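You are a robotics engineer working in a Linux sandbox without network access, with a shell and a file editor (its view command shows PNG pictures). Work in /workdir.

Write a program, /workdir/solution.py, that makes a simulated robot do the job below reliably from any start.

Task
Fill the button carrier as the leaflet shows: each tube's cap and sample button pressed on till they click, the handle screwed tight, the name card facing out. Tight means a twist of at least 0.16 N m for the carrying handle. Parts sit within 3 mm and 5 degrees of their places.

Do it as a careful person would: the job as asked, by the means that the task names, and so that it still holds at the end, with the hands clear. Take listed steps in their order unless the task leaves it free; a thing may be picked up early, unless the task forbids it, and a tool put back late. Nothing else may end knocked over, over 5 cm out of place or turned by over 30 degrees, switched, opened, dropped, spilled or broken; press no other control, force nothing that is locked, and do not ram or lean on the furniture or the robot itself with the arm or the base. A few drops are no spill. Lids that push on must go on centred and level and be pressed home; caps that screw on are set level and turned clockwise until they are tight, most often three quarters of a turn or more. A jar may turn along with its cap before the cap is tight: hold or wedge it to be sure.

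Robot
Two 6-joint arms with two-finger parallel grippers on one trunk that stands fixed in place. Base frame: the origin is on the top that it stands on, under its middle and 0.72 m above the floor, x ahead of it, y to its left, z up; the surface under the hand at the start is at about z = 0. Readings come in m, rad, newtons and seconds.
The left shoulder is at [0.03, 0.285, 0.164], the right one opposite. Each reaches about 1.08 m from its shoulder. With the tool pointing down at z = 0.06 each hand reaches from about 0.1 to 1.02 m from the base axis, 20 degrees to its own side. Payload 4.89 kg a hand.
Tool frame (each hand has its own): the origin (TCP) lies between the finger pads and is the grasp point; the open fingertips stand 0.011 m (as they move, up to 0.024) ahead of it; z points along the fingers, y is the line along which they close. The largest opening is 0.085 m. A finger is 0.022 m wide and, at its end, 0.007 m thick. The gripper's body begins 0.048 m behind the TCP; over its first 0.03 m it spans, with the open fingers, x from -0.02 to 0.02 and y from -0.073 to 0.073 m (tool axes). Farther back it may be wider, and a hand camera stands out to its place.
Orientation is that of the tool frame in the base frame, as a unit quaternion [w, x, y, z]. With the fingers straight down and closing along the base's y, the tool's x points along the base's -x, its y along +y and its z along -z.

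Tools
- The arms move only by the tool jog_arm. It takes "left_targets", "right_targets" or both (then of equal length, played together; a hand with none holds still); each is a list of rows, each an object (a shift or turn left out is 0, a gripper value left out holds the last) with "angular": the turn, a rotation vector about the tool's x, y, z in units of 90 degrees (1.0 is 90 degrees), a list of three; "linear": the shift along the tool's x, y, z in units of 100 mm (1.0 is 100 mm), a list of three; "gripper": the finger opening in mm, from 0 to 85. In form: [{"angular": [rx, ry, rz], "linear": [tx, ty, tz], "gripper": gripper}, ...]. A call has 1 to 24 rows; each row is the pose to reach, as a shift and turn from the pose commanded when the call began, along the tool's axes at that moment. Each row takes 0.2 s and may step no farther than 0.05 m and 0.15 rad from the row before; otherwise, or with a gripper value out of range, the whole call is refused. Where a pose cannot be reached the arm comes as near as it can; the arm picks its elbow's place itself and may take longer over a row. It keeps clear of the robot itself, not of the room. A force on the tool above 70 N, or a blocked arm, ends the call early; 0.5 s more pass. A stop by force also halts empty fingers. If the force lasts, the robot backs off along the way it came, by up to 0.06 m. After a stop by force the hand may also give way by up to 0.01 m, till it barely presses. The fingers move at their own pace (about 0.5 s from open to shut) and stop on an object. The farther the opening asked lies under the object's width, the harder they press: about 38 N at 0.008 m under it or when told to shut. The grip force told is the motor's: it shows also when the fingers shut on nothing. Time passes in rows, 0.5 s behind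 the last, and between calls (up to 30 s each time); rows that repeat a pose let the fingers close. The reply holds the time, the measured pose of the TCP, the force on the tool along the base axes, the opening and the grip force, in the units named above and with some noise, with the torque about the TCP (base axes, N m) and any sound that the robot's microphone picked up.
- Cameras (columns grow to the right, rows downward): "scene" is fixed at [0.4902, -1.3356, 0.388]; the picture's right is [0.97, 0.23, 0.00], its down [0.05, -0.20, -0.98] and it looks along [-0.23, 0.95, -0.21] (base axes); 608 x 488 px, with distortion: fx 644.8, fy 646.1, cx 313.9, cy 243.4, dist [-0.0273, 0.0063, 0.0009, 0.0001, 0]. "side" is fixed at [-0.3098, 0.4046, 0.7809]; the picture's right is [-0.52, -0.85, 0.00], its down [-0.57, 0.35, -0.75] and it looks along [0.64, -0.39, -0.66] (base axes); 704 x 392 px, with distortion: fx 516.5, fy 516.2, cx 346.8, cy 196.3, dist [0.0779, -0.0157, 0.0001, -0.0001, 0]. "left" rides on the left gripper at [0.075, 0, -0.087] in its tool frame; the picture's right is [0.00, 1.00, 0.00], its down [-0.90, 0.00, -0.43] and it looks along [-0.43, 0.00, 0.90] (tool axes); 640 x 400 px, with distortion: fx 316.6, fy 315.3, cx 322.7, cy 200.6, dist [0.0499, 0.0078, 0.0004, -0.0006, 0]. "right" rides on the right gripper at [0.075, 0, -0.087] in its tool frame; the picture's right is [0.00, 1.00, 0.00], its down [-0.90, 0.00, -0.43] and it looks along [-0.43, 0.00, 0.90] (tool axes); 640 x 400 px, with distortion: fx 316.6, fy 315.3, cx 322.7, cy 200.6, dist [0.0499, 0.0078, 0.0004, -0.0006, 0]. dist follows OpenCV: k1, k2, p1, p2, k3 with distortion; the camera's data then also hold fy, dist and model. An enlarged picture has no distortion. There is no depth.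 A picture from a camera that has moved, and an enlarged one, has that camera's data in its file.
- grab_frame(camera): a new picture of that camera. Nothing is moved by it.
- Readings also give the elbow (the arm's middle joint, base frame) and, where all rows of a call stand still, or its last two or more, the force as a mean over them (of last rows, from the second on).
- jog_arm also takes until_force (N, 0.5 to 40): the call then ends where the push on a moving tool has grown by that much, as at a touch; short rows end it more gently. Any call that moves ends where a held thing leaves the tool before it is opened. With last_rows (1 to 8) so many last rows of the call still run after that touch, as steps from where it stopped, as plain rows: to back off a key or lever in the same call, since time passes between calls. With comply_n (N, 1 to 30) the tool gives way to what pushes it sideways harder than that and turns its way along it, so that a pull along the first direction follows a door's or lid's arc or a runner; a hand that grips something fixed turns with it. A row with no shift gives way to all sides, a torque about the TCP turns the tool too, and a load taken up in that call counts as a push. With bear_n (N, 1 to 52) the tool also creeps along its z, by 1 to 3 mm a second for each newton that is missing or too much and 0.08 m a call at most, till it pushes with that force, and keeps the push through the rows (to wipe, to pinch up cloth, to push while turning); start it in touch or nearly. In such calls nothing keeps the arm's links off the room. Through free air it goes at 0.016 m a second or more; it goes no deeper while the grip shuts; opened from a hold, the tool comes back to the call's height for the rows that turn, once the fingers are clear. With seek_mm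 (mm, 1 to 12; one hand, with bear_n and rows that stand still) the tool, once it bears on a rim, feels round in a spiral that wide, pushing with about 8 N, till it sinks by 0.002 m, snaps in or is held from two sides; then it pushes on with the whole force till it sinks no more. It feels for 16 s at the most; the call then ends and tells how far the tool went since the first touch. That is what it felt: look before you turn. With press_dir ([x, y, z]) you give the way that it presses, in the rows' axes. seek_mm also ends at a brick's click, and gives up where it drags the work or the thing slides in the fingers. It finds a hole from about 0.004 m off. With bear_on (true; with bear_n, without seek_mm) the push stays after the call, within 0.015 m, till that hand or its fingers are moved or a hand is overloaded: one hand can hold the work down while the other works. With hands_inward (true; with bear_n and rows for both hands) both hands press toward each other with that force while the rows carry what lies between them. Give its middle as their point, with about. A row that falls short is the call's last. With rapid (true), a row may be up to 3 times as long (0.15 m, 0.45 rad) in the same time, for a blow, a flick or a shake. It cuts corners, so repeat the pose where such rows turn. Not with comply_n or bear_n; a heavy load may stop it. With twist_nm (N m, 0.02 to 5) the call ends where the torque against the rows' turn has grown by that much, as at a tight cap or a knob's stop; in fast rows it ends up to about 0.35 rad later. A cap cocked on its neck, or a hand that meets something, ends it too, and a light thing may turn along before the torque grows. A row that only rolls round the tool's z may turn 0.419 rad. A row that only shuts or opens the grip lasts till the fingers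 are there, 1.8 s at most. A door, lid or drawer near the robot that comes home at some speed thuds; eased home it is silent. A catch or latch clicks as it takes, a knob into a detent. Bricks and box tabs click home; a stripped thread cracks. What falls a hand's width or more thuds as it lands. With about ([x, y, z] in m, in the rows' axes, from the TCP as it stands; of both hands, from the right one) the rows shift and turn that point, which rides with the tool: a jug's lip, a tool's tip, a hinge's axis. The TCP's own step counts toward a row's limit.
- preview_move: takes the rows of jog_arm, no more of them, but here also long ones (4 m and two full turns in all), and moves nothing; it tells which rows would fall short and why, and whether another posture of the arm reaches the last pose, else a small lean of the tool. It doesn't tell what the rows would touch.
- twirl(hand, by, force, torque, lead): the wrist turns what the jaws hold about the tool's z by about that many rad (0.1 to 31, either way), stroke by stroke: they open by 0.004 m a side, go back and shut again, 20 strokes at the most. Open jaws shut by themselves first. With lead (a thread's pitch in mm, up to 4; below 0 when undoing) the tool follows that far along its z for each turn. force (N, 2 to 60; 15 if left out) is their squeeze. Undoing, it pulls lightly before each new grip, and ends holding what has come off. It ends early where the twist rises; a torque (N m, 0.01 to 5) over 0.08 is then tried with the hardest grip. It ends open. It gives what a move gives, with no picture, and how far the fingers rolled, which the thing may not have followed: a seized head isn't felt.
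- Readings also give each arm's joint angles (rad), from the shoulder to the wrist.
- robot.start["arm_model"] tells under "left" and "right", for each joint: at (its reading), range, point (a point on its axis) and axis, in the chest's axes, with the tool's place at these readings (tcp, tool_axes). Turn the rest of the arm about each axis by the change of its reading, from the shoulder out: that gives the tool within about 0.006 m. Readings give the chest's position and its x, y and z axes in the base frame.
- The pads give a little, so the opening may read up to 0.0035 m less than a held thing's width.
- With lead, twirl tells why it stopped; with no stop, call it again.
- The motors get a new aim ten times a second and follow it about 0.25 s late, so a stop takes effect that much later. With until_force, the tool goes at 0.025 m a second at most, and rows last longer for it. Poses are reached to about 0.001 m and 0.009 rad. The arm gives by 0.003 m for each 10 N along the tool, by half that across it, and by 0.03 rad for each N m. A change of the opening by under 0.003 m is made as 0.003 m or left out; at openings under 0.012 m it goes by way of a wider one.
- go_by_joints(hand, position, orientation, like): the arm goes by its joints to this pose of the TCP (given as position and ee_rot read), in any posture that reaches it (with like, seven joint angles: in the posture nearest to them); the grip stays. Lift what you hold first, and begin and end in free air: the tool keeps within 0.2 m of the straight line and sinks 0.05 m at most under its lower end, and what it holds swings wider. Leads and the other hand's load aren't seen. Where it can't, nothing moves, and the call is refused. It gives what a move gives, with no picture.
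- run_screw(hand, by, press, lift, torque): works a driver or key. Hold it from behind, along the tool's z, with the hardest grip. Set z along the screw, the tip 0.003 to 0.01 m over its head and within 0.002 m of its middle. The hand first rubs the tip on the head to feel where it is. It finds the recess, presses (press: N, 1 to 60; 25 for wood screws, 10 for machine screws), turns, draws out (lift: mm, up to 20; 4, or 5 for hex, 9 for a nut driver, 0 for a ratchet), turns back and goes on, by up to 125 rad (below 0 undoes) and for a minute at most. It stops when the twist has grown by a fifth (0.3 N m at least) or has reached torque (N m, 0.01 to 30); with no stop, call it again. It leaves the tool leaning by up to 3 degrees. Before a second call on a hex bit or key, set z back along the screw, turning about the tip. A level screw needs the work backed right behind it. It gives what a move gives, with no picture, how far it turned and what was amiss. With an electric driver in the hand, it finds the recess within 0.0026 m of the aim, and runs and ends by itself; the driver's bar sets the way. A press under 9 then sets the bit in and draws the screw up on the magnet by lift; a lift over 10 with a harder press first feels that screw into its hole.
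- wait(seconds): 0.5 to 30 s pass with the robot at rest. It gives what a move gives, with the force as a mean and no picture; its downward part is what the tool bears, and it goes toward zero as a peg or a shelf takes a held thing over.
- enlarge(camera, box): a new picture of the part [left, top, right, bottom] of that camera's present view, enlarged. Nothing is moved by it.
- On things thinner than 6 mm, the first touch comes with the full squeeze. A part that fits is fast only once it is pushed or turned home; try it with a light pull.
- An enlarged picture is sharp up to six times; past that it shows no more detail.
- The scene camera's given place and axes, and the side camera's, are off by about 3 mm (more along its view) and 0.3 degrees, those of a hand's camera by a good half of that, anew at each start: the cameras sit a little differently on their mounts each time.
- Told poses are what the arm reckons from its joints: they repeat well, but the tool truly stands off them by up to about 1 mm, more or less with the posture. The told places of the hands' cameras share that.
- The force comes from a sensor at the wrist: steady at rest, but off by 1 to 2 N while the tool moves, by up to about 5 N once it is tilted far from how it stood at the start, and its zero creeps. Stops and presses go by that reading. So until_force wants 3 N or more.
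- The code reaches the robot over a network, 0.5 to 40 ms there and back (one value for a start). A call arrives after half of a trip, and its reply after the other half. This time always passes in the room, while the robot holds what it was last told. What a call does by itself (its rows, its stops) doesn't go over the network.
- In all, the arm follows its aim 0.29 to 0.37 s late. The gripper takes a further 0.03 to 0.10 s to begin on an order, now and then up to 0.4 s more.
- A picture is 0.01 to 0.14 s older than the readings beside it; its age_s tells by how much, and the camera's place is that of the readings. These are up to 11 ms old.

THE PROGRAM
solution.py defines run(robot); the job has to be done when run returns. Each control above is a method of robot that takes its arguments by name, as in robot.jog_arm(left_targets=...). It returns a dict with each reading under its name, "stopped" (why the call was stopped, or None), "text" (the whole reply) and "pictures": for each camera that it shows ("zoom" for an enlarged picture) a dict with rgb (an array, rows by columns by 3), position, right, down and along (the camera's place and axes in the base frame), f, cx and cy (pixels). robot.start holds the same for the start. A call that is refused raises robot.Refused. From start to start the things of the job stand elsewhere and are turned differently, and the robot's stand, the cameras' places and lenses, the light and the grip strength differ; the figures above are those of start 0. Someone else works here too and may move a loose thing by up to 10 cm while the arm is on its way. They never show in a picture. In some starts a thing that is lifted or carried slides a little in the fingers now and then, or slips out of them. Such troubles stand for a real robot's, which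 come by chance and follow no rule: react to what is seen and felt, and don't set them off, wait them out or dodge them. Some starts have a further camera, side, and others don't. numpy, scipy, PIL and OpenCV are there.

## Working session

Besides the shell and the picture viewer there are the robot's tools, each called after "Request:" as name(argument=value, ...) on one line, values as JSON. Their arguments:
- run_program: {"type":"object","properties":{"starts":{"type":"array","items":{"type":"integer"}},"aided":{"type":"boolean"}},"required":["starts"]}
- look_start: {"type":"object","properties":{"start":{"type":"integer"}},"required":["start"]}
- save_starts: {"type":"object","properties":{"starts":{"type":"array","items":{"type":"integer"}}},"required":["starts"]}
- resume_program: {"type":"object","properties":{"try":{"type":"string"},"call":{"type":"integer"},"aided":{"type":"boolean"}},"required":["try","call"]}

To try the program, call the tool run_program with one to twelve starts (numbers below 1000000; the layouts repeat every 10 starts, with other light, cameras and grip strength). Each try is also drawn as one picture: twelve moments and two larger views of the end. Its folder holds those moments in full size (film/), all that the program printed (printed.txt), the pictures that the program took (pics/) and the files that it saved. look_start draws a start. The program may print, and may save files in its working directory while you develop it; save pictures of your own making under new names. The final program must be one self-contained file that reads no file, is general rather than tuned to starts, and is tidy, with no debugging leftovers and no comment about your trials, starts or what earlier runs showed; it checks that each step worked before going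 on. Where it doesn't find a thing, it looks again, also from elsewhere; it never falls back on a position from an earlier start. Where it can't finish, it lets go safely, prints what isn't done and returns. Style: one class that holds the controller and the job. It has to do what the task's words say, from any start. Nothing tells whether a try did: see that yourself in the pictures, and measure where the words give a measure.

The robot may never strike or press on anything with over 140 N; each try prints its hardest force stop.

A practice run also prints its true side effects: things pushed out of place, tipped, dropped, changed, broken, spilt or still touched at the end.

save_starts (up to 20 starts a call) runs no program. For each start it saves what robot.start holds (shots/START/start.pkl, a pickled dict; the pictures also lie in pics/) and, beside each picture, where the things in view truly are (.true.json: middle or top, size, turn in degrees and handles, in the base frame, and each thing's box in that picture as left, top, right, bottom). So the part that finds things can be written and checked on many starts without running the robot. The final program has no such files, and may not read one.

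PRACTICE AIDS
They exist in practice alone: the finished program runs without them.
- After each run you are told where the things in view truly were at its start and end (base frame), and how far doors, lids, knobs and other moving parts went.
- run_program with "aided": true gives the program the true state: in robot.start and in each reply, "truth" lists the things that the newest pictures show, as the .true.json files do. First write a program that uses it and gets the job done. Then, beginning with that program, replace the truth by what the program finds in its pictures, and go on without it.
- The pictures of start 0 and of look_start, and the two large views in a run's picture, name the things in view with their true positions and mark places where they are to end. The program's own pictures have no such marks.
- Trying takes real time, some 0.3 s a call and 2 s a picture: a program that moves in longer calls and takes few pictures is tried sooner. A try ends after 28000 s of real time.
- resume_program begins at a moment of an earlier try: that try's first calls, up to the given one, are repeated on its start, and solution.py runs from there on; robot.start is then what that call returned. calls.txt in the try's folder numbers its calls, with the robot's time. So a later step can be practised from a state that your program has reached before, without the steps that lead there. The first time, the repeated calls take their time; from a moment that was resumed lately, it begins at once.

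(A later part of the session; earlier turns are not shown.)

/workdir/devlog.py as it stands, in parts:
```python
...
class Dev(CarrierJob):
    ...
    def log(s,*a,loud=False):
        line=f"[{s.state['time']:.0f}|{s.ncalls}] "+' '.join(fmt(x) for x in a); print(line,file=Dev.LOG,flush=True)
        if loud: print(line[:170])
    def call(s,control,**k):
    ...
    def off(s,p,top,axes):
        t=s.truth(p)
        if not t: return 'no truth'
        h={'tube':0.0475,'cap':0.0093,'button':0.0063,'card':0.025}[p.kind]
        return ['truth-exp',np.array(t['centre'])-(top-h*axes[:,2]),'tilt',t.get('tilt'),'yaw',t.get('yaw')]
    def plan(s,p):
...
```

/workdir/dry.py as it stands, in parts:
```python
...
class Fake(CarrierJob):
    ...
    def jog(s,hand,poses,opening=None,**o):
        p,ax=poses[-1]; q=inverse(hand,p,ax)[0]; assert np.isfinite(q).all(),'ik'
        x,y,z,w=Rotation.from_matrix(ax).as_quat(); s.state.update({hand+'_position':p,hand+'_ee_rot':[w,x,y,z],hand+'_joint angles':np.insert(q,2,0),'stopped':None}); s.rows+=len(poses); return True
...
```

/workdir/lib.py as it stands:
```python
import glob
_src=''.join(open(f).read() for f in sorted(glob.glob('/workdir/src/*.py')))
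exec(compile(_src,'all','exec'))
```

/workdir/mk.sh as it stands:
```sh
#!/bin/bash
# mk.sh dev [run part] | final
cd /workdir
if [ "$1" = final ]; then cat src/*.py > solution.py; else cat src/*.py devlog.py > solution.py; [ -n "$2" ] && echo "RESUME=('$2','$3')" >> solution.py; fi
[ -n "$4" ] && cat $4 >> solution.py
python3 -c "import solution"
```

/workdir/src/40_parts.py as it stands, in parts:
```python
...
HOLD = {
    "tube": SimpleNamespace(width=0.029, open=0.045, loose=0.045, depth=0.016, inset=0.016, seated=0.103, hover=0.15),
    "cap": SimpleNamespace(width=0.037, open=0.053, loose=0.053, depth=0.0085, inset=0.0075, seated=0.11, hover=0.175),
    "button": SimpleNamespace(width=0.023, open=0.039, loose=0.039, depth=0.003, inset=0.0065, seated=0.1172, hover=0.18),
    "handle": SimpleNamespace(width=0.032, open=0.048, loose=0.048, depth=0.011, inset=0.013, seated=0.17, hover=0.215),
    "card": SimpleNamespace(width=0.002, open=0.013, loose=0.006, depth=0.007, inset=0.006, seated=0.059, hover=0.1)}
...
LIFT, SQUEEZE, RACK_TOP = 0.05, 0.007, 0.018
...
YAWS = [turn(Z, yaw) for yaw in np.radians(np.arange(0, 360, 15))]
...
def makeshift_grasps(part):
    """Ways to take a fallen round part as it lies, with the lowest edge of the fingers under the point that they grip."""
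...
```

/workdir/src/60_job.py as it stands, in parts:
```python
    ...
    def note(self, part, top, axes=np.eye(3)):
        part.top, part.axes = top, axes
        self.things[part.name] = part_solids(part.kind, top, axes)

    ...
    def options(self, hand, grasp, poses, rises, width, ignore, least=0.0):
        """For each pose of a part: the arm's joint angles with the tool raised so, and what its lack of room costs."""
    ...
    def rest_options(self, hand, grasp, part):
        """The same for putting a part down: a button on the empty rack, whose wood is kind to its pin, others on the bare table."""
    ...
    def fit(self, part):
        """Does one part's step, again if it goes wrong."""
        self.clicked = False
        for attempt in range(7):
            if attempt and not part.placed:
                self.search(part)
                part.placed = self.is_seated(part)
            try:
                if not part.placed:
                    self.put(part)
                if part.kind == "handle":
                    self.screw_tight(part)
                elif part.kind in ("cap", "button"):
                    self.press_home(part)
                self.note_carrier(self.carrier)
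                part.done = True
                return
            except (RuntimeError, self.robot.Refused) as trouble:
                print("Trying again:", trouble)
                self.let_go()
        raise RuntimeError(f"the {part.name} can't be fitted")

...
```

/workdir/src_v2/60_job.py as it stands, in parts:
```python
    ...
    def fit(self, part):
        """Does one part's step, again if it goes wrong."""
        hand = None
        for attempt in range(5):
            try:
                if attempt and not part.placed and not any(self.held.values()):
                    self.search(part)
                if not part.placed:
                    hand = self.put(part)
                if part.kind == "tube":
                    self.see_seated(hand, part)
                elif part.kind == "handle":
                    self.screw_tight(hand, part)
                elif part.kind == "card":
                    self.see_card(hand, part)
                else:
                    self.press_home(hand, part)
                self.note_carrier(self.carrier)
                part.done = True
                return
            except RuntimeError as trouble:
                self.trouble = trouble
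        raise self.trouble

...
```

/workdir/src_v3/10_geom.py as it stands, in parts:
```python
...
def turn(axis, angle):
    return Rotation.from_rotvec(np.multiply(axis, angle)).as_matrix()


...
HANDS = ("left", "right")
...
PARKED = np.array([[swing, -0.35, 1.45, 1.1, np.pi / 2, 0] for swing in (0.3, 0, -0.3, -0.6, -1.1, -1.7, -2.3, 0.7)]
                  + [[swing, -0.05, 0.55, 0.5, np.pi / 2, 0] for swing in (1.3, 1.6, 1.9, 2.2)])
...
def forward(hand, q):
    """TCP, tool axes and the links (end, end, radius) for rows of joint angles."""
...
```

```bash
cd /workdir && cat > t53.py <<'E'
from dry import *
import glob
np.set_printoptions(precision=2,suppress=True,linewidth=190)
def load(run,name):
    start=pickle.load(open('shots/1/start.pkl','rb')); j=Fake(start)
    ck=pickle.load(open(glob.glob(f'runs/{run}*/**/ck_{name}*.pkl',recursive=True)[0],'rb')); vars(j).update(ck)
    for h in HANDS: j.jog(h,[tuple(x[0] for x in forward(h,PARKED[1])[:2])])
    return j
if __name__=='__main__':
  j=load('031_start31','purple_button'); p=j.parts['button','purple']
  for top in ((0.276,-0.2206,0),(0.305,0.1876,0.018)):
    j.note(p,np.array(top),turn(Y,np.pi))
    for g in makeshift_grasps(p):
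        if norm(g.tcp[:2])<0.1:
          for hand in HANDS:
            starts=[(p.top,p.axes@a) for a in YAWS]
            _,c=j.options(hand,g,starts,np.linspace(0*Z,LIFT*Z,4),HOLD['button'].open,[p.name])
            poses,q,rc=j.rest_options(hand,g,p)
            tilt=np.degrees(np.arcsin((p.axes@g.axes)[2,0]))
            if abs(tilt)>40: print(hand,'tilt %.0f'%tilt,g.tcp*1e3,'pick %.2f'%c.min(),'rest %.2f'%rc.min())
E
python3 t53.py
```

```text
left tilt -45 [  9.22   0.   -21.57] pick inf rest inf
right tilt -45 [  9.22   0.   -21.57] pick inf rest inf
left tilt 45 [ -9.22   0.   -21.57] pick inf rest inf
right tilt 45 [ -9.22   0.   -21.57] pick inf rest inf
left tilt -45 [  9.22   0.   -21.57] pick inf rest inf
right tilt -45 [  9.22   0.   -21.57] pick inf rest inf
left tilt 45 [ -9.22   0.   -21.57] pick inf rest inf
right tilt 45 [ -9.22   0.   -21.57] pick inf rest inf
left tilt -60 [ 15.31   0.   -18.34] pick inf rest inf
right tilt -60 [ 15.31   0.   -18.34] pick inf rest inf
left tilt 60 [-15.31   0.   -18.34] pick inf rest inf
right tilt 60 [-15.31   0.   -18.34] pick inf rest inf
left tilt -60 [ 15.31   0.   -18.34] pick inf rest inf
right tilt -60 [ 15.31   0.   -18.34] pick inf rest inf
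left tilt 60 [-15.31   0.   -18.34] pick inf rest inf
right tilt 60 [-15.31   0.   -18.34] pick inf rest inf
left tilt -45 [  9.22   0.   -25.57] pick 0.56 rest 6.68
right tilt -45 [  9.22   0.   -25.57] pick inf rest 6.68
left tilt 45 [ -9.22   0.   -25.57] pick 0.56 rest 6.68
right tilt 45 [ -9.22   0.   -25.57] pick inf rest 6.68
left tilt -45 [  9.22   0.   -25.57] pick 0.56 rest 6.68
right tilt -45 [  9.22   0.   -25.57] pick inf rest 6.68
left tilt 45 [ -9.22   0.   -25.57] pick 0.56 rest 6.68
right tilt 45 [ -9.22   0.   -25.57] pick inf rest 6.68
left tilt -60 [ 15.31   0.   -22.34] pick inf rest inf
right tilt -60 [ 15.31   0.   -22.34] pick inf rest inf
left tilt 60 [-15.31   0.   -22.34] pick inf rest 6.71
right tilt 60 [-15.31   0.   -22.34] pick inf rest 6.71
left tilt -60 [ 15.31   0.   -22.34] pick inf rest inf
right tilt -60 [ 15.31   0.   -22.34] pick inf rest inf
left tilt 60 [-15.31   0.   -22.34] pick inf rest 6.71
right tilt 60 [-15.31   0.   -22.34] pick inf rest 6.71
left tilt -45 [  9.22   0.   -21.57] pick inf rest inf
right tilt -45 [  9.22   0.   -21.57] pick inf rest inf
left tilt 45 [ -9.22   0.   -21.57] pick inf rest inf
right tilt 45 [ -9.22   0.   -21.57] pick inf rest inf
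left tilt -45 [  9.22   0.   -21.57] pick inf rest inf
right tilt -45 [  9.22   0.   -21.57] pick inf rest inf
left tilt 45 [ -9.22   0.   -21.57] pick inf rest inf
right tilt 45 [ -9.22   0.   -21.57] pick inf rest inf
left tilt -60 [ 15.31   0.   -18.34] pick inf rest inf
right tilt -60 [ 15.31   0.   -18.34] pick inf rest inf
left tilt 60 [-15.31   0.   -18.34] pick inf rest inf
right tilt 60 [-15.31   0.   -18.34] pick inf rest inf
left tilt -60 [ 15.31   0.   -18.34] pick inf rest inf
right tilt -60 [ 15.31   0.   -18.34] pick inf rest inf
left tilt 60 [-15.31   0.   -18.34] pick inf rest inf
right tilt 60 [-15.31   0.   -18.34] pick inf rest inf
left tilt -45 [  9.22   0.   -25.57] pick 0.68 rest 6.68
right tilt -45 [  9.22   0.   -25.57] pick 0.68 rest 6.68
left tilt 45 [ -9.22   0.   -25.57] pick 0.68 rest 6.68
right tilt 45 [ -9.22   0.   -25.57] pick 0.68 rest 6.68
left tilt -45 [  9.22   0.   -25.57] pick 0.68 rest 6.68
right tilt -45 [  9.22   0.   -25.57] pick 0.68 rest 6.68
left tilt 45 [ -9.22   0.   -25.57] pick 0.68 rest 6.68
right tilt 45 [ -9.22   0.   -25.57] pick 0.68 rest 6.68
left tilt -60 [ 15.31   0.   -22.34] pick inf rest inf
right tilt -60 [ 15.31   0.   -22.34] pick inf rest inf
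left tilt 60 [-15.31   0.   -22.34] pick 0.71 rest 6.71
right tilt 60 [-15.31   0.   -22.34] pick 0.71 rest 6.71
left tilt -60 [ 15.31   0.   -22.34] pick inf rest inf
right tilt -60 [ 15.31   0.   -22.34] pick inf rest inf
left tilt 60 [-15.31   0.   -22.34] pick 0.71 rest 6.71
right tilt 60 [-15.31   0.   -22.34] pick 0.71 rest 6.71
```

```bash
cd /workdir && python3 - <<'E'
p='devlog.py'; s=open(p).read()
s=s.replace("        if loud: print(line[:170])","        if loud and (a[0].strip() in('END','TROUBLE','twist','SHORT','STOP')): print(line[:110])")
open(p,'w').write(s)
p='src/60_job.py'; s=open(p).read()
s=s.replace("for attempt in range(7):","for attempt in range(5):")
open(p,'w').write(s)
E
./mk.sh dev
```

```text
(no output)
```

Request:
run_program(starts=[50,51,52,53,54,55,56,57,58,59], aided=true)

```text
start 50: the program ran to its end; ended at 1070 s after 457 calls; force stops 0; side effects: none; picture: runs/032_start50/film.png
truly, at the start (base frame, m): pink button tube middle [0.281, 0.287, 0.053], turned -105.0 degrees; yellow button tube middle [0.33, 0.203, 0.053], turned -105.0 degrees; teal button tube middle [0.263, 0.221, 0.053], turned -105.0 degrees; blue button tube middle [0.366, 0.334, 0.053], turned -105.0 degrees; purple button tube middle [0.299, 0.353, 0.053], turned -105.0 degrees; orange button tube middle [0.348, 0.269, 0.053], turned -105.0 degrees; name card middle [0.099, 0.274, 0.033], turned -98.0 degrees; pink cap middle [0.224, -0.29, 0.01], turned 165.0 degrees; pink sample button middle [0.302, -0.297, 0.018], turned -177.0 degrees; yellow cap middle [0.168, -0.373, 0.01], turned -160.0 degrees; yellow sample button middle [0.307, -0.396, 0.018], turned -177.0 degrees; teal cap middle [0.232, -0.169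, 0.01], turned -173.0 degrees; teal sample button middle [0.299, -0.247, 0.018], turned -177.0 degrees; blue cap middle [0.092, -0.276, 0.01], turned 170.0 degrees; blue sample button middle [0.31, -0.446, 0.018], turned -177.0 degrees; purple cap middle [0.238, -0.352, 0.01], turned -180.0 degrees
truly, at the end (base frame, m): pink button tube middle [0.252, 0.042, 0.056], turned -151.0 degrees; yellow button tube middle [0.252, -0.025, 0.056], turned -134.0 degrees; teal button tube middle [0.252, -0.093, 0.056], turned -150.0 degrees; blue button tube middle [0.167, 0.042, 0.056], turned -166.0 degrees; purple button tube middle [0.168, -0.026, 0.056], turned -180.0 degrees; orange button tube middle [0.167, -0.094, 0.056], turned -165.0 degrees; name card middle [0.127, -0.026, 0.034], turned -90.0 degrees; pink cap middle [0.252, 0.042, 0.101], turned 180.0 degrees; pink sample button middle [0.252, 0.042, 0.111], turned -161.0 degrees; yellow cap middle [0.252, -0.025, 0.101], turned 139.0 degrees; yellow sample button middle [0.252, -0.025, 0.111], turned -161.0 degrees; teal cap middle [0.252, -0.093, 0.101], turned -173.0 degrees; teal sample button middle [0.252, -0.093, 0.111], turned -178.0 degrees; blue cap middle [0.167, 0.042, 0.101], turned -175.0 degrees; blue sample button middle [0.167, 0.042, 0.111], turned -103.0 degrees; purple cap middle [0.168, -0.026, 0.101], turned -165.0 degrees
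[1012|433]   twist 0.285
[1070|456] END []

start 51: the program ran to its end; ended at 1086 s after 460 calls; force stops 0; side effects: none; picture: runs/032_start51/film.png
truly, at the start (base frame, m): pink button tube middle [0.266, 0.218, 0.053], turned -81.0 degrees; yellow button tube middle [0.346, 0.162, 0.053], turned -81.0 degrees; teal button tube middle [0.277, 0.15, 0.053], turned -81.0 degrees; blue button tube middle [0.324, 0.296, 0.053], turned -81.0 degrees; purple button tube middle [0.255, 0.285, 0.053], turned -81.0 degrees; orange button tube middle [0.335, 0.229, 0.053], turned -81.0 degrees; name card middle [0.04, 0.277, 0.033], turned -75.0 degrees; pink cap middle [0.216, -0.307, 0.01], turned 176.0 degrees; pink sample button middle [0.3, -0.306, 0.018], turned 176.0 degrees; yellow cap middle [0.075, -0.297, 0.01], turned -160.0 degrees; yellow sample button middle [0.293, -0.406, 0.018], turned 176.0 degrees; teal cap middle [0.219, -0.229, 0.01], turned -179.0 degrees; teal sample button middle [0.303, -0.256, 0.018], turned 176.0 degrees; blue cap middle [0.08, -0.195, 0.01], turned 154.0 degrees; blue sample button middle [0.29, -0.456, 0.018], turned 176.0 degrees; purple cap middle [0.21, -0.413, 0.01], turned 153.0 degrees
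truly, at the end (base frame, m): pink button tube middle [0.252, 0.043, 0.056], turned -111.0 degrees; yellow button tube middle [0.252, -0.025, 0.056], turned -110.0 degrees; teal button tube middle [0.252, -0.093, 0.056], turned -111.0 degrees; blue button tube middle [0.168, 0.043, 0.056], turned -142.0 degrees; purple button tube middle [0.167, -0.026, 0.056], turned -96.0 degrees; orange button tube middle [0.168, -0.093, 0.056], turned -80.0 degrees; name card middle [0.126, -0.026, 0.034], turned -90.0 degrees; pink cap middle [0.252, 0.043, 0.101], turned -155.0 degrees; pink sample button middle [0.252, 0.043, 0.111], turned -170.0 degrees; yellow cap middle [0.252, -0.025, 0.101], turned -28.0 degrees; yellow sample button middle [0.252, -0.025, 0.111], turned -169.0 degrees; teal cap middle [0.252, -0.093, 0.101], turned -164.0 degrees; teal sample button middle [0.252, -0.093, 0.111], turned 175.0 degrees; blue cap middle [0.168, 0.043, 0.101], turned 168.0 degrees; blue sample button middle [0.168, 0.043, 0.111], turned -110.0 degrees; purple cap middle [0.167, -0.026, 0.101], turned 154.0 degrees
[1026|433]   twist 0.245
[1086|459] END []

start 52: the program ran to its end; ended at 1066 s after 458 calls; force stops 0; side effects: none; picture: runs/032_start52/film.png
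truly, at the start (base frame, m): pink button tube middle [0.331, 0.257, 0.053], turned -64.0 degrees; yellow button tube middle [0.424, 0.227, 0.053], turned -64.0 degrees; teal button tube middle [0.361, 0.196, 0.053], turned -64.0 degrees; blue button tube middle [0.363, 0.349, 0.053], turned -64.0 degrees; purple button tube middle [0.301, 0.318, 0.053], turned -64.0 degrees; orange button tube middle [0.393, 0.288, 0.053], turned -64.0 degrees; name card middle [0.044, 0.242, 0.033], turned -97.0 degrees; pink cap middle [0.221, -0.299, 0.01], turned -175.0 degrees; pink sample button middle [0.33, -0.227, 0.018], turned -176.0 degrees; yellow cap middle [0.07, -0.309, 0.01], turned 158.0 degrees; yellow sample button middle [0.337, -0.326, 0.018], turned -176.0 degrees; teal cap middle [0.094, -0.201, 0.01], turned -143.0 degrees; teal sample button middle [0.326, -0.177, 0.018], turned -176.0 degrees; blue cap middle [0.241, -0.239, 0.01], turned -167.0 degrees; blue sample button middle [0.34, -0.376, 0.018], turned -176.0 degrees; purple cap middle [0.139, -0.303, 0.01], turned 176.0 degrees
truly, at the end (base frame, m): pink button tube middle [0.252, 0.042, 0.056], turned -109.0 degrees; yellow button tube middle [0.251, -0.026, 0.056], turned -109.0 degrees; teal button tube middle [0.252, -0.093, 0.056], turned -109.0 degrees; blue button tube middle [0.168, 0.042, 0.056], turned -123.0 degrees; purple button tube middle [0.167, -0.026, 0.056], turned -124.0 degrees; orange button tube middle [0.167, -0.094, 0.056], turned -123.0 degrees; name card middle [0.126, -0.025, 0.034], turned -90.0 degrees; pink cap middle [0.252, 0.042, 0.101], turned -160.0 degrees; pink sample button middle [0.252, 0.042, 0.111], turned -160.0 degrees; yellow cap middle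 [0.251, -0.026, 0.101], turned -67.0 degrees; yellow sample button middle [0.251, -0.026, 0.111], turned -160.0 degrees; teal cap middle [0.252, -0.093, 0.101], turned -128.0 degrees; teal sample button middle [0.252, -0.093, 0.111], turned -175.0 degrees; blue cap middle [0.168, 0.042, 0.101], turned -152.0 degrees; blue sample button middle [0.168, 0.042, 0.111], turned -176.0 degrees; purple cap middle [0.167, -0.026, 0.101], turned -169.0 degrees
[1007|434]   twist 0.265
[1066|457] END []

start 53: the program ran to its end; ended at 1197 s after 512 calls; force stops 0; side effects: none; picture: runs/032_start53/film.png
truly, at the start (base frame, m): pink button tube middle [0.294, 0.259, 0.053], turned -108.0 degrees; yellow button tube middle [0.339, 0.172, 0.053], turned -108.0 degrees; teal button tube middle [0.273, 0.194, 0.053], turned -108.0 degrees; blue button tube middle [0.381, 0.302, 0.053], turned -108.0 degrees; purple button tube middle [0.315, 0.323, 0.053], turned -108.0 degrees; orange button tube middle [0.36, 0.237, 0.053], turned -108.0 degrees; name card middle [0.168, 0.355, 0.033], turned -97.0 degrees; pink cap middle [0.228, -0.3, 0.01], turned 153.0 degrees; pink sample button middle [0.314, -0.329, 0.018], turned -177.0 degrees; yellow cap middle [0.164, -0.369, 0.01], turned 153.0 degrees; yellow sample button middle [0.32, -0.428, 0.018], turned -177.0 degrees; teal cap middle [0.218, -0.175, 0.01], turned -177.0 degrees; teal sample button middle [0.311, -0.279, 0.018], turned -177.0 degrees; blue cap middle [0.05, -0.219, 0.01], turned -177.0 degrees; blue sample button middle [0.322, -0.478, 0.018], turned -177.0 degrees; purple cap middle [0.225, -0.391, 0.01], turned -177.0 degrees
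truly, at the end (base frame, m): pink button tube middle [0.252, 0.042, 0.056], turned -153.0 degrees; yellow button tube middle [0.251, -0.026, 0.056], turned -142.0 degrees; teal button tube middle [0.252, -0.094, 0.056], turned -138.0 degrees; blue button tube middle [0.168, 0.042, 0.056], turned -169.0 degrees; purple button tube middle [0.167, -0.025, 0.056], turned -107.0 degrees; orange button tube middle [0.167, -0.093, 0.056], turned -114.0 degrees; name card middle [0.168, 0.355, 0.033], turned -97.0 degrees; pink cap middle [0.252, 0.042, 0.101], turned 168.0 degrees; pink sample button middle [0.252, 0.042, 0.111], turned -165.0 degrees; yellow cap middle [0.251, -0.026, 0.101], turned 93.0 degrees; yellow sample button middle [0.251, -0.026, 0.111], turned -161.0 degrees; teal cap middle [0.252, -0.094, 0.101], turned -178.0 degrees; teal sample button middle [0.252, -0.094, 0.111], turned -177.0 degrees; blue cap middle [0.168, 0.042, 0.101], turned -147.0 degrees; blue sample button middle [0.168, 0.042, 0.111], turned -71.0 degrees; purple cap middle [0.167, -0.025, 0.101], turned -161.0 degrees
[1073|442]   twist 0.28
Trying again: the card can't be made out
[1198|511] END []

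start 54: the program ran to its end; ended at 1006 s after 439 calls; force stops 0; side effects: none; picture: runs/032_start54/film.png
truly, at the start (base frame, m): pink button tube middle [0.31, 0.264, 0.053], turned -101.0 degrees; yellow button tube middle [0.366, 0.184, 0.053], turned -101.0 degrees; teal button tube middle [0.297, 0.197, 0.053], turned -101.0 degrees; blue button tube middle [0.392, 0.317, 0.053], turned -101.0 degrees; purple button tube middle [0.323, 0.331, 0.053], turned -101.0 degrees; orange button tube middle [0.379, 0.25, 0.053], turned -101.0 degrees; name card middle [-0.025, 0.281, 0.033], turned -93.0 degrees; pink cap middle [0.167, -0.208, 0.01], turned -175.0 degrees; pink sample button middle [0.263, -0.166, 0.018], turned 175.0 degrees; yellow cap middle [0.055, -0.281, 0.01], turned 166.0 degrees; yellow sample button middle [0.255, -0.266, 0.018], turned 175.0 degrees; teal cap middle [0.162, -0.099, 0.01], turned 170.0 degrees; teal sample button middle [0.267, -0.116, 0.018], turned 175.0 degrees; blue cap middle [0.067, -0.205, 0.01], turned -179.0 degrees; blue sample button middle [0.251, -0.316, 0.018], turned 175.0 degrees; purple cap middle [0.141, -0.301, 0.01], turned -158.0 degrees
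truly, at the end (base frame, m): pink button tube middle [0.202, 0.144, 0.056], turned -131.0 degrees; yellow button tube middle [0.202, 0.076, 0.056], turned -130.0 degrees; teal button tube middle [0.202, 0.007, 0.056], turned -130.0 degrees; blue button tube middle [0.118, 0.143, 0.056], turned -162.0 degrees; purple button tube middle [0.118, 0.075, 0.056], turned -176.0 degrees; orange button tube middle [0.118, 0.007, 0.056], turned -161.0 degrees; name card middle [-0.025, 0.281, 0.033], turned -93.0 degrees; pink cap middle [0.202, 0.144, 0.101], turned -144.0 degrees; pink sample button middle [0.202, 0.144, 0.111], turned -171.0 degrees; yellow cap middle [0.202, 0.076, 0.101], turned -105.0 degrees; yellow sample button middle [0.202, 0.076, 0.111], turned -171.0 degrees; teal cap middle [0.202, 0.007, 0.101], turned -175.0 degrees; teal sample button middle [0.202, 0.007, 0.111], turned 173.0 degrees; blue cap middle [0.118, 0.143, 0.101], turned -149.0 degrees; blue sample button middle [0.118, 0.143, 0.111], turned -171.0 degrees; purple cap middle [0.118, 0.075, 0.101], turned -143.0 degrees
[971|419]   twist 0.255
Trying again: the card can't be made out
Trying again: the card can't be made out
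Trying again: the card can't be made out
Trying again: the card can't be made out
Trying again: the card can't be made out
Left out: the card can't be fitted
Not done: card
[1003|438] END [card]

start 55: the program ran to its end; ended at 1297 s after 549 calls; force stops 0; side effects: none; picture: runs/032_start55/film.png
truly, at the start (base frame, m): pink button tube middle [0.276, 0.249, 0.053], turned -58.0 degrees; yellow button tube middle [0.371, 0.229, 0.053], turned -58.0 degrees; teal button tube middle [0.312, 0.192, 0.053], turned -58.0 degrees; blue button tube middle [0.299, 0.344, 0.053], turned -58.0 degrees; purple button tube middle [0.24, 0.307, 0.053], turned -58.0 degrees; orange button tube middle [0.335, 0.286, 0.053], turned -58.0 degrees; name card middle [0.096, 0.234, 0.033], turned -128.0 degrees; pink cap middle [0.213, -0.302, 0.01], turned 178.0 degrees; pink sample button middle [0.309, -0.35, 0.018], turned 175.0 degrees; yellow cap middle [0.024, -0.301, 0.01], turned -175.0 degrees; yellow sample button middle [0.301, -0.45, 0.018], turned 175.0 degrees; teal cap middle [0.332, -0.115, 0.01], turned 162.0 degrees; teal sample button middle [0.313, -0.3, 0.018], turned 175.0 degrees; blue cap middle [0.079, -0.315, 0.01], turned 175.0 degrees; blue sample button middle [0.296, -0.5, 0.018], turned 175.0 degrees; purple cap middle [0.15, -0.322, 0.01], turned -179.0 degrees
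truly, at the end (base frame, m): pink button tube middle [0.252, 0.042, 0.056], turned -89.0 degrees; yellow button tube middle [0.252, -0.025, 0.056], turned -102.0 degrees; teal button tube middle [0.252, -0.094, 0.056], turned -88.0 degrees; blue button tube middle [0.169, 0.043, 0.056], turned -133.0 degrees; purple button tube middle [0.168, -0.026, 0.056], turned -73.0 degrees; orange button tube middle [0.168, -0.094, 0.056], turned -72.0 degrees; name card middle [0.127, -0.026, 0.04], turned -90.0 degrees; pink cap middle [0.252, 0.042, 0.101], turned -152.0 degrees; pink sample button middle [0.252, 0.042, 0.111], turned -169.0 degrees; yellow cap middle [0.252, -0.025, 0.101], turned -54.0 degrees; yellow sample button middle [0.252, -0.025, 0.111], turned 52.0 degrees; teal cap middle [0.252, -0.094, 0.101], turned 162.0 degrees; teal sample button middle [0.252, -0.094, 0.111], turned 175.0 degrees; blue cap middle [0.169, 0.043, 0.101], turned -33.0 degrees; blue sample button middle [0.169, 0.043, 0.111], turned 20.0 degrees; purple cap middle [0.168, -0.026, 0.101], turned -165.0 degrees
Trying again: no hand has room for the blue cap
[1043|429]   twist 0.275
Trying again: the card can't be made out
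[1297|548] END []

start 56: the program ran to its end; ended at 1704 s after 656 calls; force stops 0; side effects: none; picture: runs/032_start56/film.png
truly, at the start (base frame, m): pink button tube middle [0.28, 0.255, 0.053], turned -94.0 degrees; yellow button tube middle [0.345, 0.182, 0.053], turned -94.0 degrees; teal button tube middle [0.275, 0.187, 0.053], turned -94.0 degrees; blue button tube middle [0.355, 0.317, 0.053], turned -94.0 degrees; purple button tube middle [0.286, 0.323, 0.053], turned -94.0 degrees; orange button tube middle [0.35, 0.249, 0.053], turned -94.0 degrees; name card middle [0.049, 0.228, 0.033], turned -92.0 degrees; pink cap middle [0.255, -0.298, 0.01], turned -180.0 degrees; pink sample button middle [0.335, -0.321, 0.018], turned 179.0 degrees; yellow cap middle [0.064, -0.309, 0.01], turned 152.0 degrees; yellow sample button middle [0.333, -0.421, 0.018], turned 179.0 degrees; teal cap middle [0.1, -0.244, 0.01], turned -177.0 degrees; teal sample button middle [0.335, -0.271, 0.018], turned 179.0 degrees; blue cap middle [0.198, -0.301, 0.01], turned 176.0 degrees; blue sample button middle [0.332, -0.471, 0.018], turned 179.0 degrees; purple cap middle [0.257, -0.405, 0.01], turned -160.0 degrees
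truly, at the end (base frame, m): pink button tube middle [0.252, 0.043, 0.056], turned -126.0 degrees; yellow button tube middle [0.252, -0.025, 0.056], turned -124.0 degrees; teal button tube middle [0.252, -0.093, 0.056], turned -125.0 degrees; blue button tube middle [0.168, 0.043, 0.056], turned -155.0 degrees; purple button tube middle [0.168, -0.025, 0.056], turned -169.0 degrees; orange button tube middle [0.168, -0.093, 0.056], turned -156.0 degrees; name card middle [0.088, -0.013, 0.001], turned -91.0 degrees; pink cap middle [0.252, 0.043, 0.101], turned -165.0 degrees; pink sample button middle [0.252, 0.043, 0.111], turned -165.0 degrees; yellow cap middle [0.252, -0.025, 0.101], turned -73.0 degrees; yellow sample button middle [0.252, -0.025, 0.111], turned -167.0 degrees; teal cap middle [0.252, -0.093, 0.101], turned -166.0 degrees; teal sample button middle [0.252, -0.093, 0.111], turned 180.0 degrees; blue cap middle [0.168, 0.043, 0.101], turned -169.0 degrees; blue sample button middle [0.168, 0.043, 0.111], turned -74.0 degrees; purple cap middle [0.168, -0.025, 0.101], turned -162.0 degrees
[232|103]     STOP jog_arm stopped in row 13 (left hand): the held thing left the tool; the commanded pose is 
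Trying again: the orange tube is not in the fingers
[564|251]     STOP jog_arm stopped in row 12 (left hand): the held thing left the tool; the commanded pose is 
Trying again: the purple cap is not in the fingers
[1528|587]   twist 0.25
[1599|613]     STOP jog_arm stopped in row 7 (right hand): the held thing left the tool; the commanded pose is
Trying again: the card is not in the fingers
[1684|648]     SHORT left (-67.1 -32.5 120.0) (2.01 -0.03 1.43 0.96 1.86 -0.32) (1.28 0.50 1.31 1.62 1.39 -2.4
[1686|649]     SHORT left (-103.6 -53.6 262.5) (2.01 -0.03 1.43 0.96 1.86 -0.32) (1.28 0.50 1.31 1.62 1.39 -2.
[1689|650]     SHORT left (-103.6 -53.6 262.5) (2.01 -0.03 1.43 0.96 1.86 -0.32) (1.28 0.50 1.31 1.62 1.39 -2.
[1691|651]     SHORT left (-103.6 -53.6 262.5) (2.01 -0.03 1.43 0.96 1.86 -0.32) (1.28 0.50 1.31 1.62 1.39 -2.
[1693|652]     SHORT left (-103.6 -53.6 262.6) (2.01 -0.03 1.43 0.96 1.86 -0.32) (1.28 0.50 1.31 1.62 1.39 -2.
Left out: the card is not to be seen
Not done: card
[1704|655] END [card]

start 57: the program ran to its end; ended at 1275 s after 522 calls; force stops 0; side effects: none; picture: runs/032_start57/film.png
truly, at the start (base frame, m): pink button tube middle [0.313, 0.254, 0.053], turned -95.0 degrees; yellow button tube middle [0.377, 0.181, 0.053], turned -95.0 degrees; teal button tube middle [0.308, 0.187, 0.053], turned -95.0 degrees; blue button tube middle [0.388, 0.317, 0.053], turned -95.0 degrees; purple button tube middle [0.318, 0.322, 0.053], turned -95.0 degrees; orange button tube middle [0.383, 0.249, 0.053], turned -95.0 degrees; name card middle [0.222, 0.389, 0.033], turned -97.0 degrees; pink cap middle [0.23, -0.274, 0.01], turned -178.0 degrees; pink sample button middle [0.298, -0.269, 0.018], turned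 177.0 degrees; yellow cap middle [0.171, -0.359, 0.01], turned 161.0 degrees; yellow sample button middle [0.292, -0.369, 0.018], turned 177.0 degrees; teal cap middle [0.217, -0.165, 0.01], turned -175.0 degrees; teal sample button middle [0.301, -0.219, 0.018], turned 177.0 degrees; blue cap middle [0.074, -0.25, 0.01], turned -179.0 degrees; blue sample button middle [0.29, -0.419, 0.018], turned 177.0 degrees; purple cap middle [0.233, -0.33, 0.01], turned 180.0 degrees
truly, at the end (base frame, m): pink button tube middle [0.252, 0.093, 0.056], turned -125.0 degrees; yellow button tube middle [0.252, 0.025, 0.056], turned -124.0 degrees; teal button tube middle [0.251, -0.044, 0.056], turned -125.0 degrees; blue button tube middle [0.168, 0.093, 0.056], turned -155.0 degrees; purple button tube middle [0.168, 0.024, 0.056], turned -155.0 degrees; orange button tube middle [0.168, -0.043, 0.056], turned -154.0 degrees; name card middle [0.127, 0.026, 0.034], turned -90.0 degrees; pink cap middle [0.252, 0.093, 0.101], turned -149.0 degrees; pink sample button middle [0.252, 0.093, 0.111], turned -138.0 degrees; yellow cap middle [0.252, 0.025, 0.101], turned -153.0 degrees; yellow sample button middle [0.252, 0.025, 0.111], turned -179.0 degrees; teal cap middle [0.251, -0.044, 0.101], turned -160.0 degrees; teal sample button middle [0.251, -0.044, 0.111], turned 176.0 degrees; blue cap middle [0.063, 0.032, 0.01], turned 66.0 degrees; blue sample button middle [0.287, -0.419, 0.018], turned 177.0 degrees; purple cap middle [0.168, 0.024, 0.101], turned -165.0 degrees
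[424|199]     STOP jog_arm stopped in row 19 (left hand): the held thing left the tool; the commanded pose is 
Trying again: the blue cap is not in the fingers
Left out: the blue cap is not to be seen
[775|355]     STOP jog_arm stopped in row 8 (left hand): the held thing left the tool; the commanded pose is n
Trying again: the yellow button is not in the fingers
[1211|496]   twist 0.275
Not done: blue cap, blue button
[1275|521] END [blue cap blue button]

start 58: the program ran to its end; ended at 1164 s after 469 calls; force stops 0; side effects: none; picture: runs/032_start58/film.png
truly, at the start (base frame, m): pink button tube middle [0.257, 0.397, 0.053], turned -111.0 degrees; yellow button tube middle [0.299, 0.309, 0.053], turned -111.0 degrees; teal button tube middle [0.233, 0.334, 0.053], turned -111.0 degrees; blue button tube middle [0.346, 0.437, 0.053], turned -111.0 degrees; purple button tube middle [0.281, 0.461, 0.053], turned -111.0 degrees; orange button tube middle [0.323, 0.373, 0.053], turned -111.0 degrees; name card middle [-0.051, 0.285, 0.033], turned -63.0 degrees; pink cap middle [0.194, -0.211, 0.01], turned 171.0 degrees; pink sample button middle [0.262, -0.222, 0.018], turned 177.0 degrees; yellow cap middle [0.015, -0.306, 0.01], turned 162.0 degrees; yellow sample button middle [0.257, -0.322, 0.018], turned 177.0 degrees; teal cap middle [0.192, -0.134, 0.01], turned -174.0 degrees; teal sample button middle [0.264, -0.173, 0.018], turned 177.0 degrees; blue cap middle [0.111, -0.199, 0.01], turned -150.0 degrees; blue sample button middle [0.255, -0.372, 0.018], turned 177.0 degrees; purple cap middle [0.163, -0.299, 0.01], turned 170.0 degrees
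truly, at the end (base frame, m): pink button tube middle [0.202, 0.142, 0.056], turned -111.0 degrees; yellow button tube middle [0.202, 0.074, 0.056], turned -111.0 degrees; teal button tube middle [0.202, 0.006, 0.056], turned -126.0 degrees; blue button tube middle [0.118, 0.142, 0.056], turned 174.0 degrees; purple button tube middle [0.117, 0.074, 0.056], turned 145.0 degrees; orange button tube middle [0.118, 0.006, 0.056], turned 159.0 degrees; name card middle [0.077, 0.075, 0.034], turned -90.0 degrees; pink cap middle [0.202, 0.142, 0.101], turned -159.0 degrees; pink sample button middle [0.202, 0.142, 0.111], turned -138.0 degrees; yellow cap middle [0.202, 0.074, 0.101], turned -120.0 degrees; yellow sample button middle [0.202, 0.074, 0.111], turned -168.0 degrees; teal cap middle [0.202, 0.006, 0.101], turned -159.0 degrees; teal sample button middle [0.202, 0.006, 0.111], turned 179.0 degrees; blue cap middle [0.118, 0.142, 0.101], turned -120.0 degrees; blue sample button middle [0.118, 0.142, 0.111], turned -167.0 degrees; purple cap middle [0.117, 0.074, 0.101], turned -177.0 degrees
[1088|440]   twist 0.29
[1164|468] END []

start 59: the program ran to its end; ended at 1389 s after 563 calls; force stops 0; side effects: none; picture: runs/032_start59/film.png
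truly, at the start (base frame, m): pink button tube middle [0.298, 0.303, 0.053], turned -124.0 degrees; yellow button tube middle [0.318, 0.207, 0.053], turned -124.0 degrees; teal button tube middle [0.26, 0.246, 0.053], turned -124.0 degrees; blue button tube middle [0.394, 0.321, 0.053], turned -124.0 degrees; purple button tube middle [0.336, 0.359, 0.053], turned -124.0 degrees; orange button tube middle [0.356, 0.264, 0.053], turned -124.0 degrees; name card middle [-0.011, 0.275, 0.033], turned -54.0 degrees; pink cap middle [0.227, -0.322, 0.01], turned -179.0 degrees; pink sample button middle [0.304, -0.321, 0.018], turned -176.0 degrees; yellow cap middle [0.164, -0.373, 0.01], turned 145.0 degrees; yellow sample button middle [0.312, -0.421, 0.018], turned -176.0 degrees; teal cap middle [0.333, -0.132, 0.01], turned -150.0 degrees; teal sample button middle [0.3, -0.272, 0.018], turned -176.0 degrees; blue cap middle [0.211, -0.189, 0.01], turned -173.0 degrees; blue sample button middle [0.315, -0.471, 0.018], turned -176.0 degrees; purple cap middle [0.234, -0.38, 0.01], turned 180.0 degrees
truly, at the end (base frame, m): pink button tube middle [0.252, 0.043, 0.056], turned -169.0 degrees; yellow button tube middle [0.252, -0.025, 0.056], turned -154.0 degrees; teal button tube middle [0.252, -0.094, 0.056], turned -169.0 degrees; blue button tube middle [0.168, 0.043, 0.056], turned 177.0 degrees; purple button tube middle [0.168, -0.025, 0.056], turned 162.0 degrees; orange button tube middle [0.168, -0.093, 0.056], turned 177.0 degrees; name card middle [0.127, -0.026, 0.034], turned -90.0 degrees; pink cap middle [0.252, 0.043, 0.101], turned -149.0 degrees; pink sample button middle [0.252, 0.043, 0.111], turned -155.0 degrees; yellow cap middle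 [0.252, -0.025, 0.101], turned 85.0 degrees; yellow sample button middle [0.252, -0.025, 0.111], turned -160.0 degrees; teal cap middle [0.252, -0.094, 0.101], turned -150.0 degrees; teal sample button middle [0.252, -0.094, 0.111], turned -176.0 degrees; blue cap middle [0.168, 0.043, 0.101], turned -157.0 degrees; blue sample button middle [0.168, 0.043, 0.111], turned -102.0 degrees; purple cap middle [0.168, -0.025, 0.101], turned -164.0 degrees
[768|349]     STOP jog_arm stopped in row 22 (right hand): the held thing left the tool; the commanded pose is
Trying again: the blue button is not in the fingers
Trying again: the blue button doesn't go in
[1317|535]   twist 0.275
[1389|562] END []
```

```bash
cd /workdir; for n in 53 54 55 56; do echo == $n; awk '/FIT card/{p=1} p' runs/032_start$n/log.txt | grep -v "fingers [0-9]" | sed 's/truth-exp //; s/  */ /g' | cut -c1-150 | head -40; done
```

```text
== 53
[1075|443] FIT card
[1075|443] search card (165.0 352.5 58.0) False
[1079|445] found (166.5 352.5 58.0) tilt 0 [(1.5 2.5 0.0) tilt 0 yaw -97]
[1079|445] plan right True cost 1.671 tilt 0 (-0.0 -34.0 11.1) 1.6
[1084|447] card (1.2 2.0 0.0) -1 0 1 [(0.3 0.5 -0.0) tilt 0 yaw -97]
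[1084|447] plan right True cost 1.847 tilt 0 (-0.0 -34.0 11.1) 2.2
[1094|451] spot (0.0 0.0 0.0) [1] [(0.3 0.5 -0.0) tilt 0 yaw -97]
[1114|458] seat (126.7 -25.7 59.0) (-0.3 -0.4 0.0) [0.8839 4.435]
[1114|458] hold 0.002 31.8 moved (0.0 0.0 0.0) 2.55 [(0.2 0.5 0.2) tilt 0 yaw -90]
[1118|460] lower 9.441 (0.1 0.3 9.4) (-0.50 -0.90 -0.50) True
[1121|463] lower 12.04 (0.2 0.0 12.0) (100.0 -500.0 400.0) True
[1124|466] lower 11.79 (0.7 0.8 11.8) (0.60 -0.50 0.80) True
[1128|469] lower 9.489 (0.9 0.4 9.5) (500.0 -700.0 -400.0) True
[1132|472] lower 11.75 (0.5 -0.0 11.7) (-0.10 -0.80 0.10) True
[1135|475] lower 12.29 (-0.1 0.4 12.3) (200.0 -500.0 700.0) True
[1139|478] lower 11.39 (0.4 0.5 11.4) (0.00 -0.80 0.10) True
[1142|481] lower 11.8 (-0.5 0.5 11.8) (0.0 -700.0 600.0) True
[1146|484] lower 12.38 (0.3 0.3 12.4) (-0.20 -0.80 0.30) True
[1166|500] TROUBLE the card can't be made out
[1183|505] lower 0.2946 (-0.1 0.4 0.3) (0.00 -1.20 1.20) True
[1187|507] search card (167.5 354.9 58.3) True
[1192|510] card (-1.8 -3.1 0.0) -1 0.06454 0.6129 [(43.0 383.8 -1.0) tilt 0 yaw -97]
[1192|510] found (125.0 -28.8 59.0) tilt 0 [(43.0 383.8 -1.0) tilt 0 yaw -97]
[1198|511] END []
[1198|512] card {'name': 'name card', 'centre': [0.168, 0.355, 0.033], 'size': [0.084, 0.002, 0.05], 'yaw': -97.0, 'tilt': 0, 'foot_top_z': [0.008, 0.
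== 54
[973|420] FIT card
[973|420] search card (-25.5 273.0 58.0) False
[976|422] found (-25.5 279.0 58.0) tilt 0 [(0.5 2.0 0.0) tilt 0 yaw -93]
[976|422] plan right True cost 2.089 tilt -6 (-0.0 36.9 11.0) 1.3
[976|422] TROUBLE the card can't be made out
[976|422] search card (-25.5 279.0 58.0) False
[980|424] found (-25.5 279.0 58.0) tilt 0 [(0.5 2.0 0.0) tilt 0 yaw -93]
[980|424] search card (-25.5 279.0 58.0) False
[982|426] found (-25.5 279.0 58.0) tilt 0 [(0.5 2.0 0.0) tilt 0 yaw -93]
[982|426] plan right True cost 2.089 tilt -6 (-0.0 36.9 11.0) 1.4
[982|426] TROUBLE the card can't be made out
[982|426] search card (-25.5 279.0 58.0) False
[987|428] found (-25.5 279.0 58.0) tilt 0 [(0.5 2.0 0.0) tilt 0 yaw -93]
[987|428] search card (-25.5 279.0 58.0) False
[989|430] found (-25.5 279.0 58.0) tilt 0 [(0.5 2.0 0.0) tilt 0 yaw -93]
[989|430] plan right True cost 2.089 tilt -6 (-0.0 36.9 11.0) 1.3
[989|430] TROUBLE the card can't be made out
[989|430] search card (-25.5 279.0 58.0) False
[994|432] found (-25.5 279.0 58.0) tilt 0 [(0.5 2.0 0.0) tilt 0 yaw -93]
[994|432] search card (-25.5 279.0 58.0) False
[996|434] found (-25.5 279.0 58.0) tilt 0 [(0.5 2.0 0.0) tilt 0 yaw -93]
[996|434] plan right True cost 2.089 tilt -6 (-0.0 36.9 11.0) 1.4
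[996|434] TROUBLE the card can't be made out
[996|434] search card (-25.5 279.0 58.0) False
[1001|436] found (-25.5 279.0 58.0) tilt 0 [(0.5 2.0 0.0) tilt 0 yaw -93]
[1001|436] search card (-25.5 279.0 58.0) False
[1003|438] found (-25.5 279.0 58.0) tilt 0 [(0.5 2.0 0.0) tilt 0 yaw -93]
[1003|438] plan right True cost 2.089 tilt -6 (-0.0 36.9 11.0) 1.5
[1003|438] TROUBLE the card can't be made out
[1003|438] END [card]
[1003|439] card {'name': 'name card', 'centre': [-0.025, 0.281, 0.033], 'size': [0.084, 0.002, 0.05], 'yaw': -93.0, 'tilt': 0, 'foot_top_z': [0.008, 0
== 55
[1045|430] FIT card
[1045|430] search card (97.5 229.5 58.0) False
[1052|433] found (96.0 234.0 58.0) tilt 0 [(-0.0 -0.0 0.0) tilt 0 yaw -128]
[1052|433] plan right True cost 1.082 tilt 0 (0.0 34.0 11.1) 3.4
[1058|435] card (-0.1 0.1 0.0) -1 0 1 [(0.1 -0.1 0.0) tilt 0 yaw -128]
[1058|435] plan right True cost 1.076 tilt 0 (0.0 34.0 11.1) 2.7
[1066|438] spot (0.0 0.0 0.0) [0.7857] [(0.1 -0.1 0.0) tilt 0 yaw -128]
[1086|446] seat (127.1 -25.2 59.0) (-0.2 -0.1 0.0) [0.8732 3.438]
[1086|446] hold 0.0019 26.3 moved (0.0 0.0 0.0) 2.145 [(0.5 0.4 -0.4) tilt 0 yaw -90]
[1089|448] lower 12.13 (0.4 0.5 12.1) (0.40 0.30 1.40) True
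[1093|451] lower 11.02 (0.1 -0.1 11.0) (600.0 500.0 200.0) True
[1096|454] lower 12.02 (-0.1 -0.1 12.0) (500.0 600.0 700.0) True
[1100|457] lower 9.675 (0.6 0.1 9.7) (0.90 -0.20 0.20) True
[1103|460] lower 12.08 (0.1 0.6 12.1) (-400.0 700.0 400.0) True
[1106|463] lower 9.825 (0.8 -0.4 9.8) (0.0 400.0 400.0) True
[1110|466] lower 11.68 (-1.0 0.5 11.7) (0.30 0.50 1.10) True
[1113|469] lower 10.17 (-0.5 0.2 10.2) (-1.40 0.50 0.50) True
[1117|472] lower 10.72 (-0.6 0.1 10.7) (-100.0 300.0 200.0) True
[1121|475] TROUBLE the card can't be made out
[1128|478] lower 7.74 (-0.5 -0.5 7.7) (500.0 100.0 0.0) True
[1131|480] search card (95.4 233.5 65.7) True
[1185|504] card (0.5 -3.6 0.0) -1 0.1357 0.6852 [(-0.4 3.5 6.0) tilt 8 yaw -128]
[1185|504] found (96.4 230.5 58.0) tilt 0 [(-0.4 3.5 6.0) tilt 8 yaw -128]
[1185|504] search card (96.4 230.5 58.0) False
[1189|506] found (96.4 233.5 58.0) tilt 0 [(-0.4 0.5 6.0) tilt 8 yaw -128]
[1189|506] plan right True cost 1.1 tilt 0 (0.0 34.0 11.1) 2.3
[1218|517] card (4.4 -0.7 0.0) -1 0.1892 0.6613 [(-4.8 1.2 6.0) tilt 8 yaw -128]
[1218|517] plan right True cost 1.063 tilt 0 (0.0 34.0 11.1) 2.2
[1228|521] spot None [0.3387] None
[1228|521] search card (100.8 232.8 58.0) False
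[1235|524] found (96.3 235.8 58.0) tilt 0 [(-0.3 -1.8 6.0) tilt 8 yaw -128]
[1235|524] plan right True cost 1.084 tilt 0 (0.0 34.0 11.1) 2.1
[1245|527] spot None [0.5484] None
[1245|527] search card (96.3 235.8 58.0) False
[1252|530] found (96.3 235.8 58.0) tilt 0 [(-0.3 -1.8 6.0) tilt 8 yaw -128]
[1252|530] plan right True cost 1.085 tilt 0 (0.0 34.0 11.1) 2.6
[1262|533] spot (0.0 0.0 0.0) [0.7568] [(-0.3 -1.8 6.0) tilt 8 yaw -128]
[1280|541] seat (127.3 -25.4 59.0) (0.2 -0.2 0.0) [0.7571 3.436]
[1280|541] hold 0.0019 26.8 moved (0.0 0.0 0.0) 2.145 [(-0.2 -1.1 4.4) tilt 7 yaw -91]
[1284|543] lower 2.734 (-0.5 -0.5 2.7) (-200.0 600.0 200.0) True
== 56
[1530|588] FIT card
[1530|588] search card (51.0 226.5 58.0) False
[1535|590] found (51.0 226.5 58.0) tilt 0 [(-2.0 1.5 0.0) tilt 0 yaw -92]
[1535|590] plan right True cost 1.148 tilt 0 (-0.0 -34.0 11.1) 1.5
[1545|593] card (-0.7 1.5 0.0) -1 0 1 [(-1.3 -0.0 0.0) tilt 0 yaw -92]
[1545|593] plan right True cost 1.153 tilt 0 (-0.0 -34.0 11.1) 1.4
[1554|597] spot None [0.4595] None
[1554|597] search card (50.3 228.0 58.0) False
[1559|599] found (48.8 228.0 58.0) tilt 0 [(0.2 -0.0 0.0) tilt 0 yaw -92]
[1559|599] plan right True cost 1.087 tilt 0 (-0.0 -34.0 11.1) 1.4
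[1566|601] spot None [0.3243] None
[1566|601] search card (48.8 228.0 58.0) False
[1572|603] found (48.8 228.0 58.0) tilt 0 [(0.2 -0.0 0.0) tilt 0 yaw -92]
[1572|603] plan right True cost 1.087 tilt 0 (-0.0 -34.0 11.1) 1.3
[1579|605] spot (0.3 11.9 0.0) [0.7593] [(-0.1 -11.9 0.0) tilt 0 yaw -92]
[1579|605] plan right True cost 1.015 tilt 0 (-0.0 -34.0 11.1) 1.4
[1582|607] spot (0.0 0.0 0.0) [0.6892] [(-0.1 -11.9 0.0) tilt 0 yaw -92]
[1599|613] STOP jog_arm stopped in row 7 (right hand): the held thing left the tool; the commanded pose is now the measured one
[1602|615] TROUBLE the card is not in the fingers
[1602|615] search card (117.3 -18.8 99.3) True
[1684|648] SHORT left (-67.1 -32.5 120.0) (2.01 -0.03 1.43 0.96 1.86 -0.32) (1.28 0.50 1.31 1.62 1.39 -2.40)
[1684|648] [left hand out of reach, approached as far as the arm can: row 17 (row 17: the arm would meet the robot's body; short by 0.023 m and 0.052 
[1686|649] SHORT left (-103.6 -53.6 262.5) (2.01 -0.03 1.43 0.96 1.86 -0.32) (1.28 0.50 1.31 1.62 1.39 -2.40)
[1686|649] [left hand out of reach, approached as far as the arm can: row 1 (row 1: the arm would meet the robot's body; short by 0.01 m and 0.017 rad
[1689|650] SHORT left (-103.6 -53.6 262.5) (2.01 -0.03 1.43 0.96 1.86 -0.32) (1.28 0.50 1.31 1.62 1.39 -2.40)
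[1689|650] [left hand out of reach, approached as far as the arm can: row 1 (row 1: the arm would meet the robot's body; short by 0.011 m and 0.017 ra
[1691|651] SHORT left (-103.6 -53.6 262.5) (2.01 -0.03 1.43 0.96 1.86 -0.32) (1.28 0.50 1.31 1.62 1.39 -2.40)
[1691|651] [left hand out of reach, approached as far as the arm can: row 1 (row 1: the arm would meet the robot's body; short by 0.011 m and 0.017 ra
[1693|652] SHORT left (-103.6 -53.6 262.6) (2.01 -0.03 1.43 0.96 1.86 -0.32) (1.28 0.50 1.31 1.62 1.39 -2.40)
[1693|652] [left hand out of reach, approached as far as the arm can: row 1 (row 1: the arm would meet the robot's body; short by 0.011 m and 0.017 ra
[1704|655] END [card]
[1704|656] card {'name': 'name card', 'centre': [0.088, -0.013, 0.001], 'size': [0.084, 0.002, 0.05], 'yaw': -91.0, 'tilt': 90, 'foot_top_z': [0.0, 0.
```

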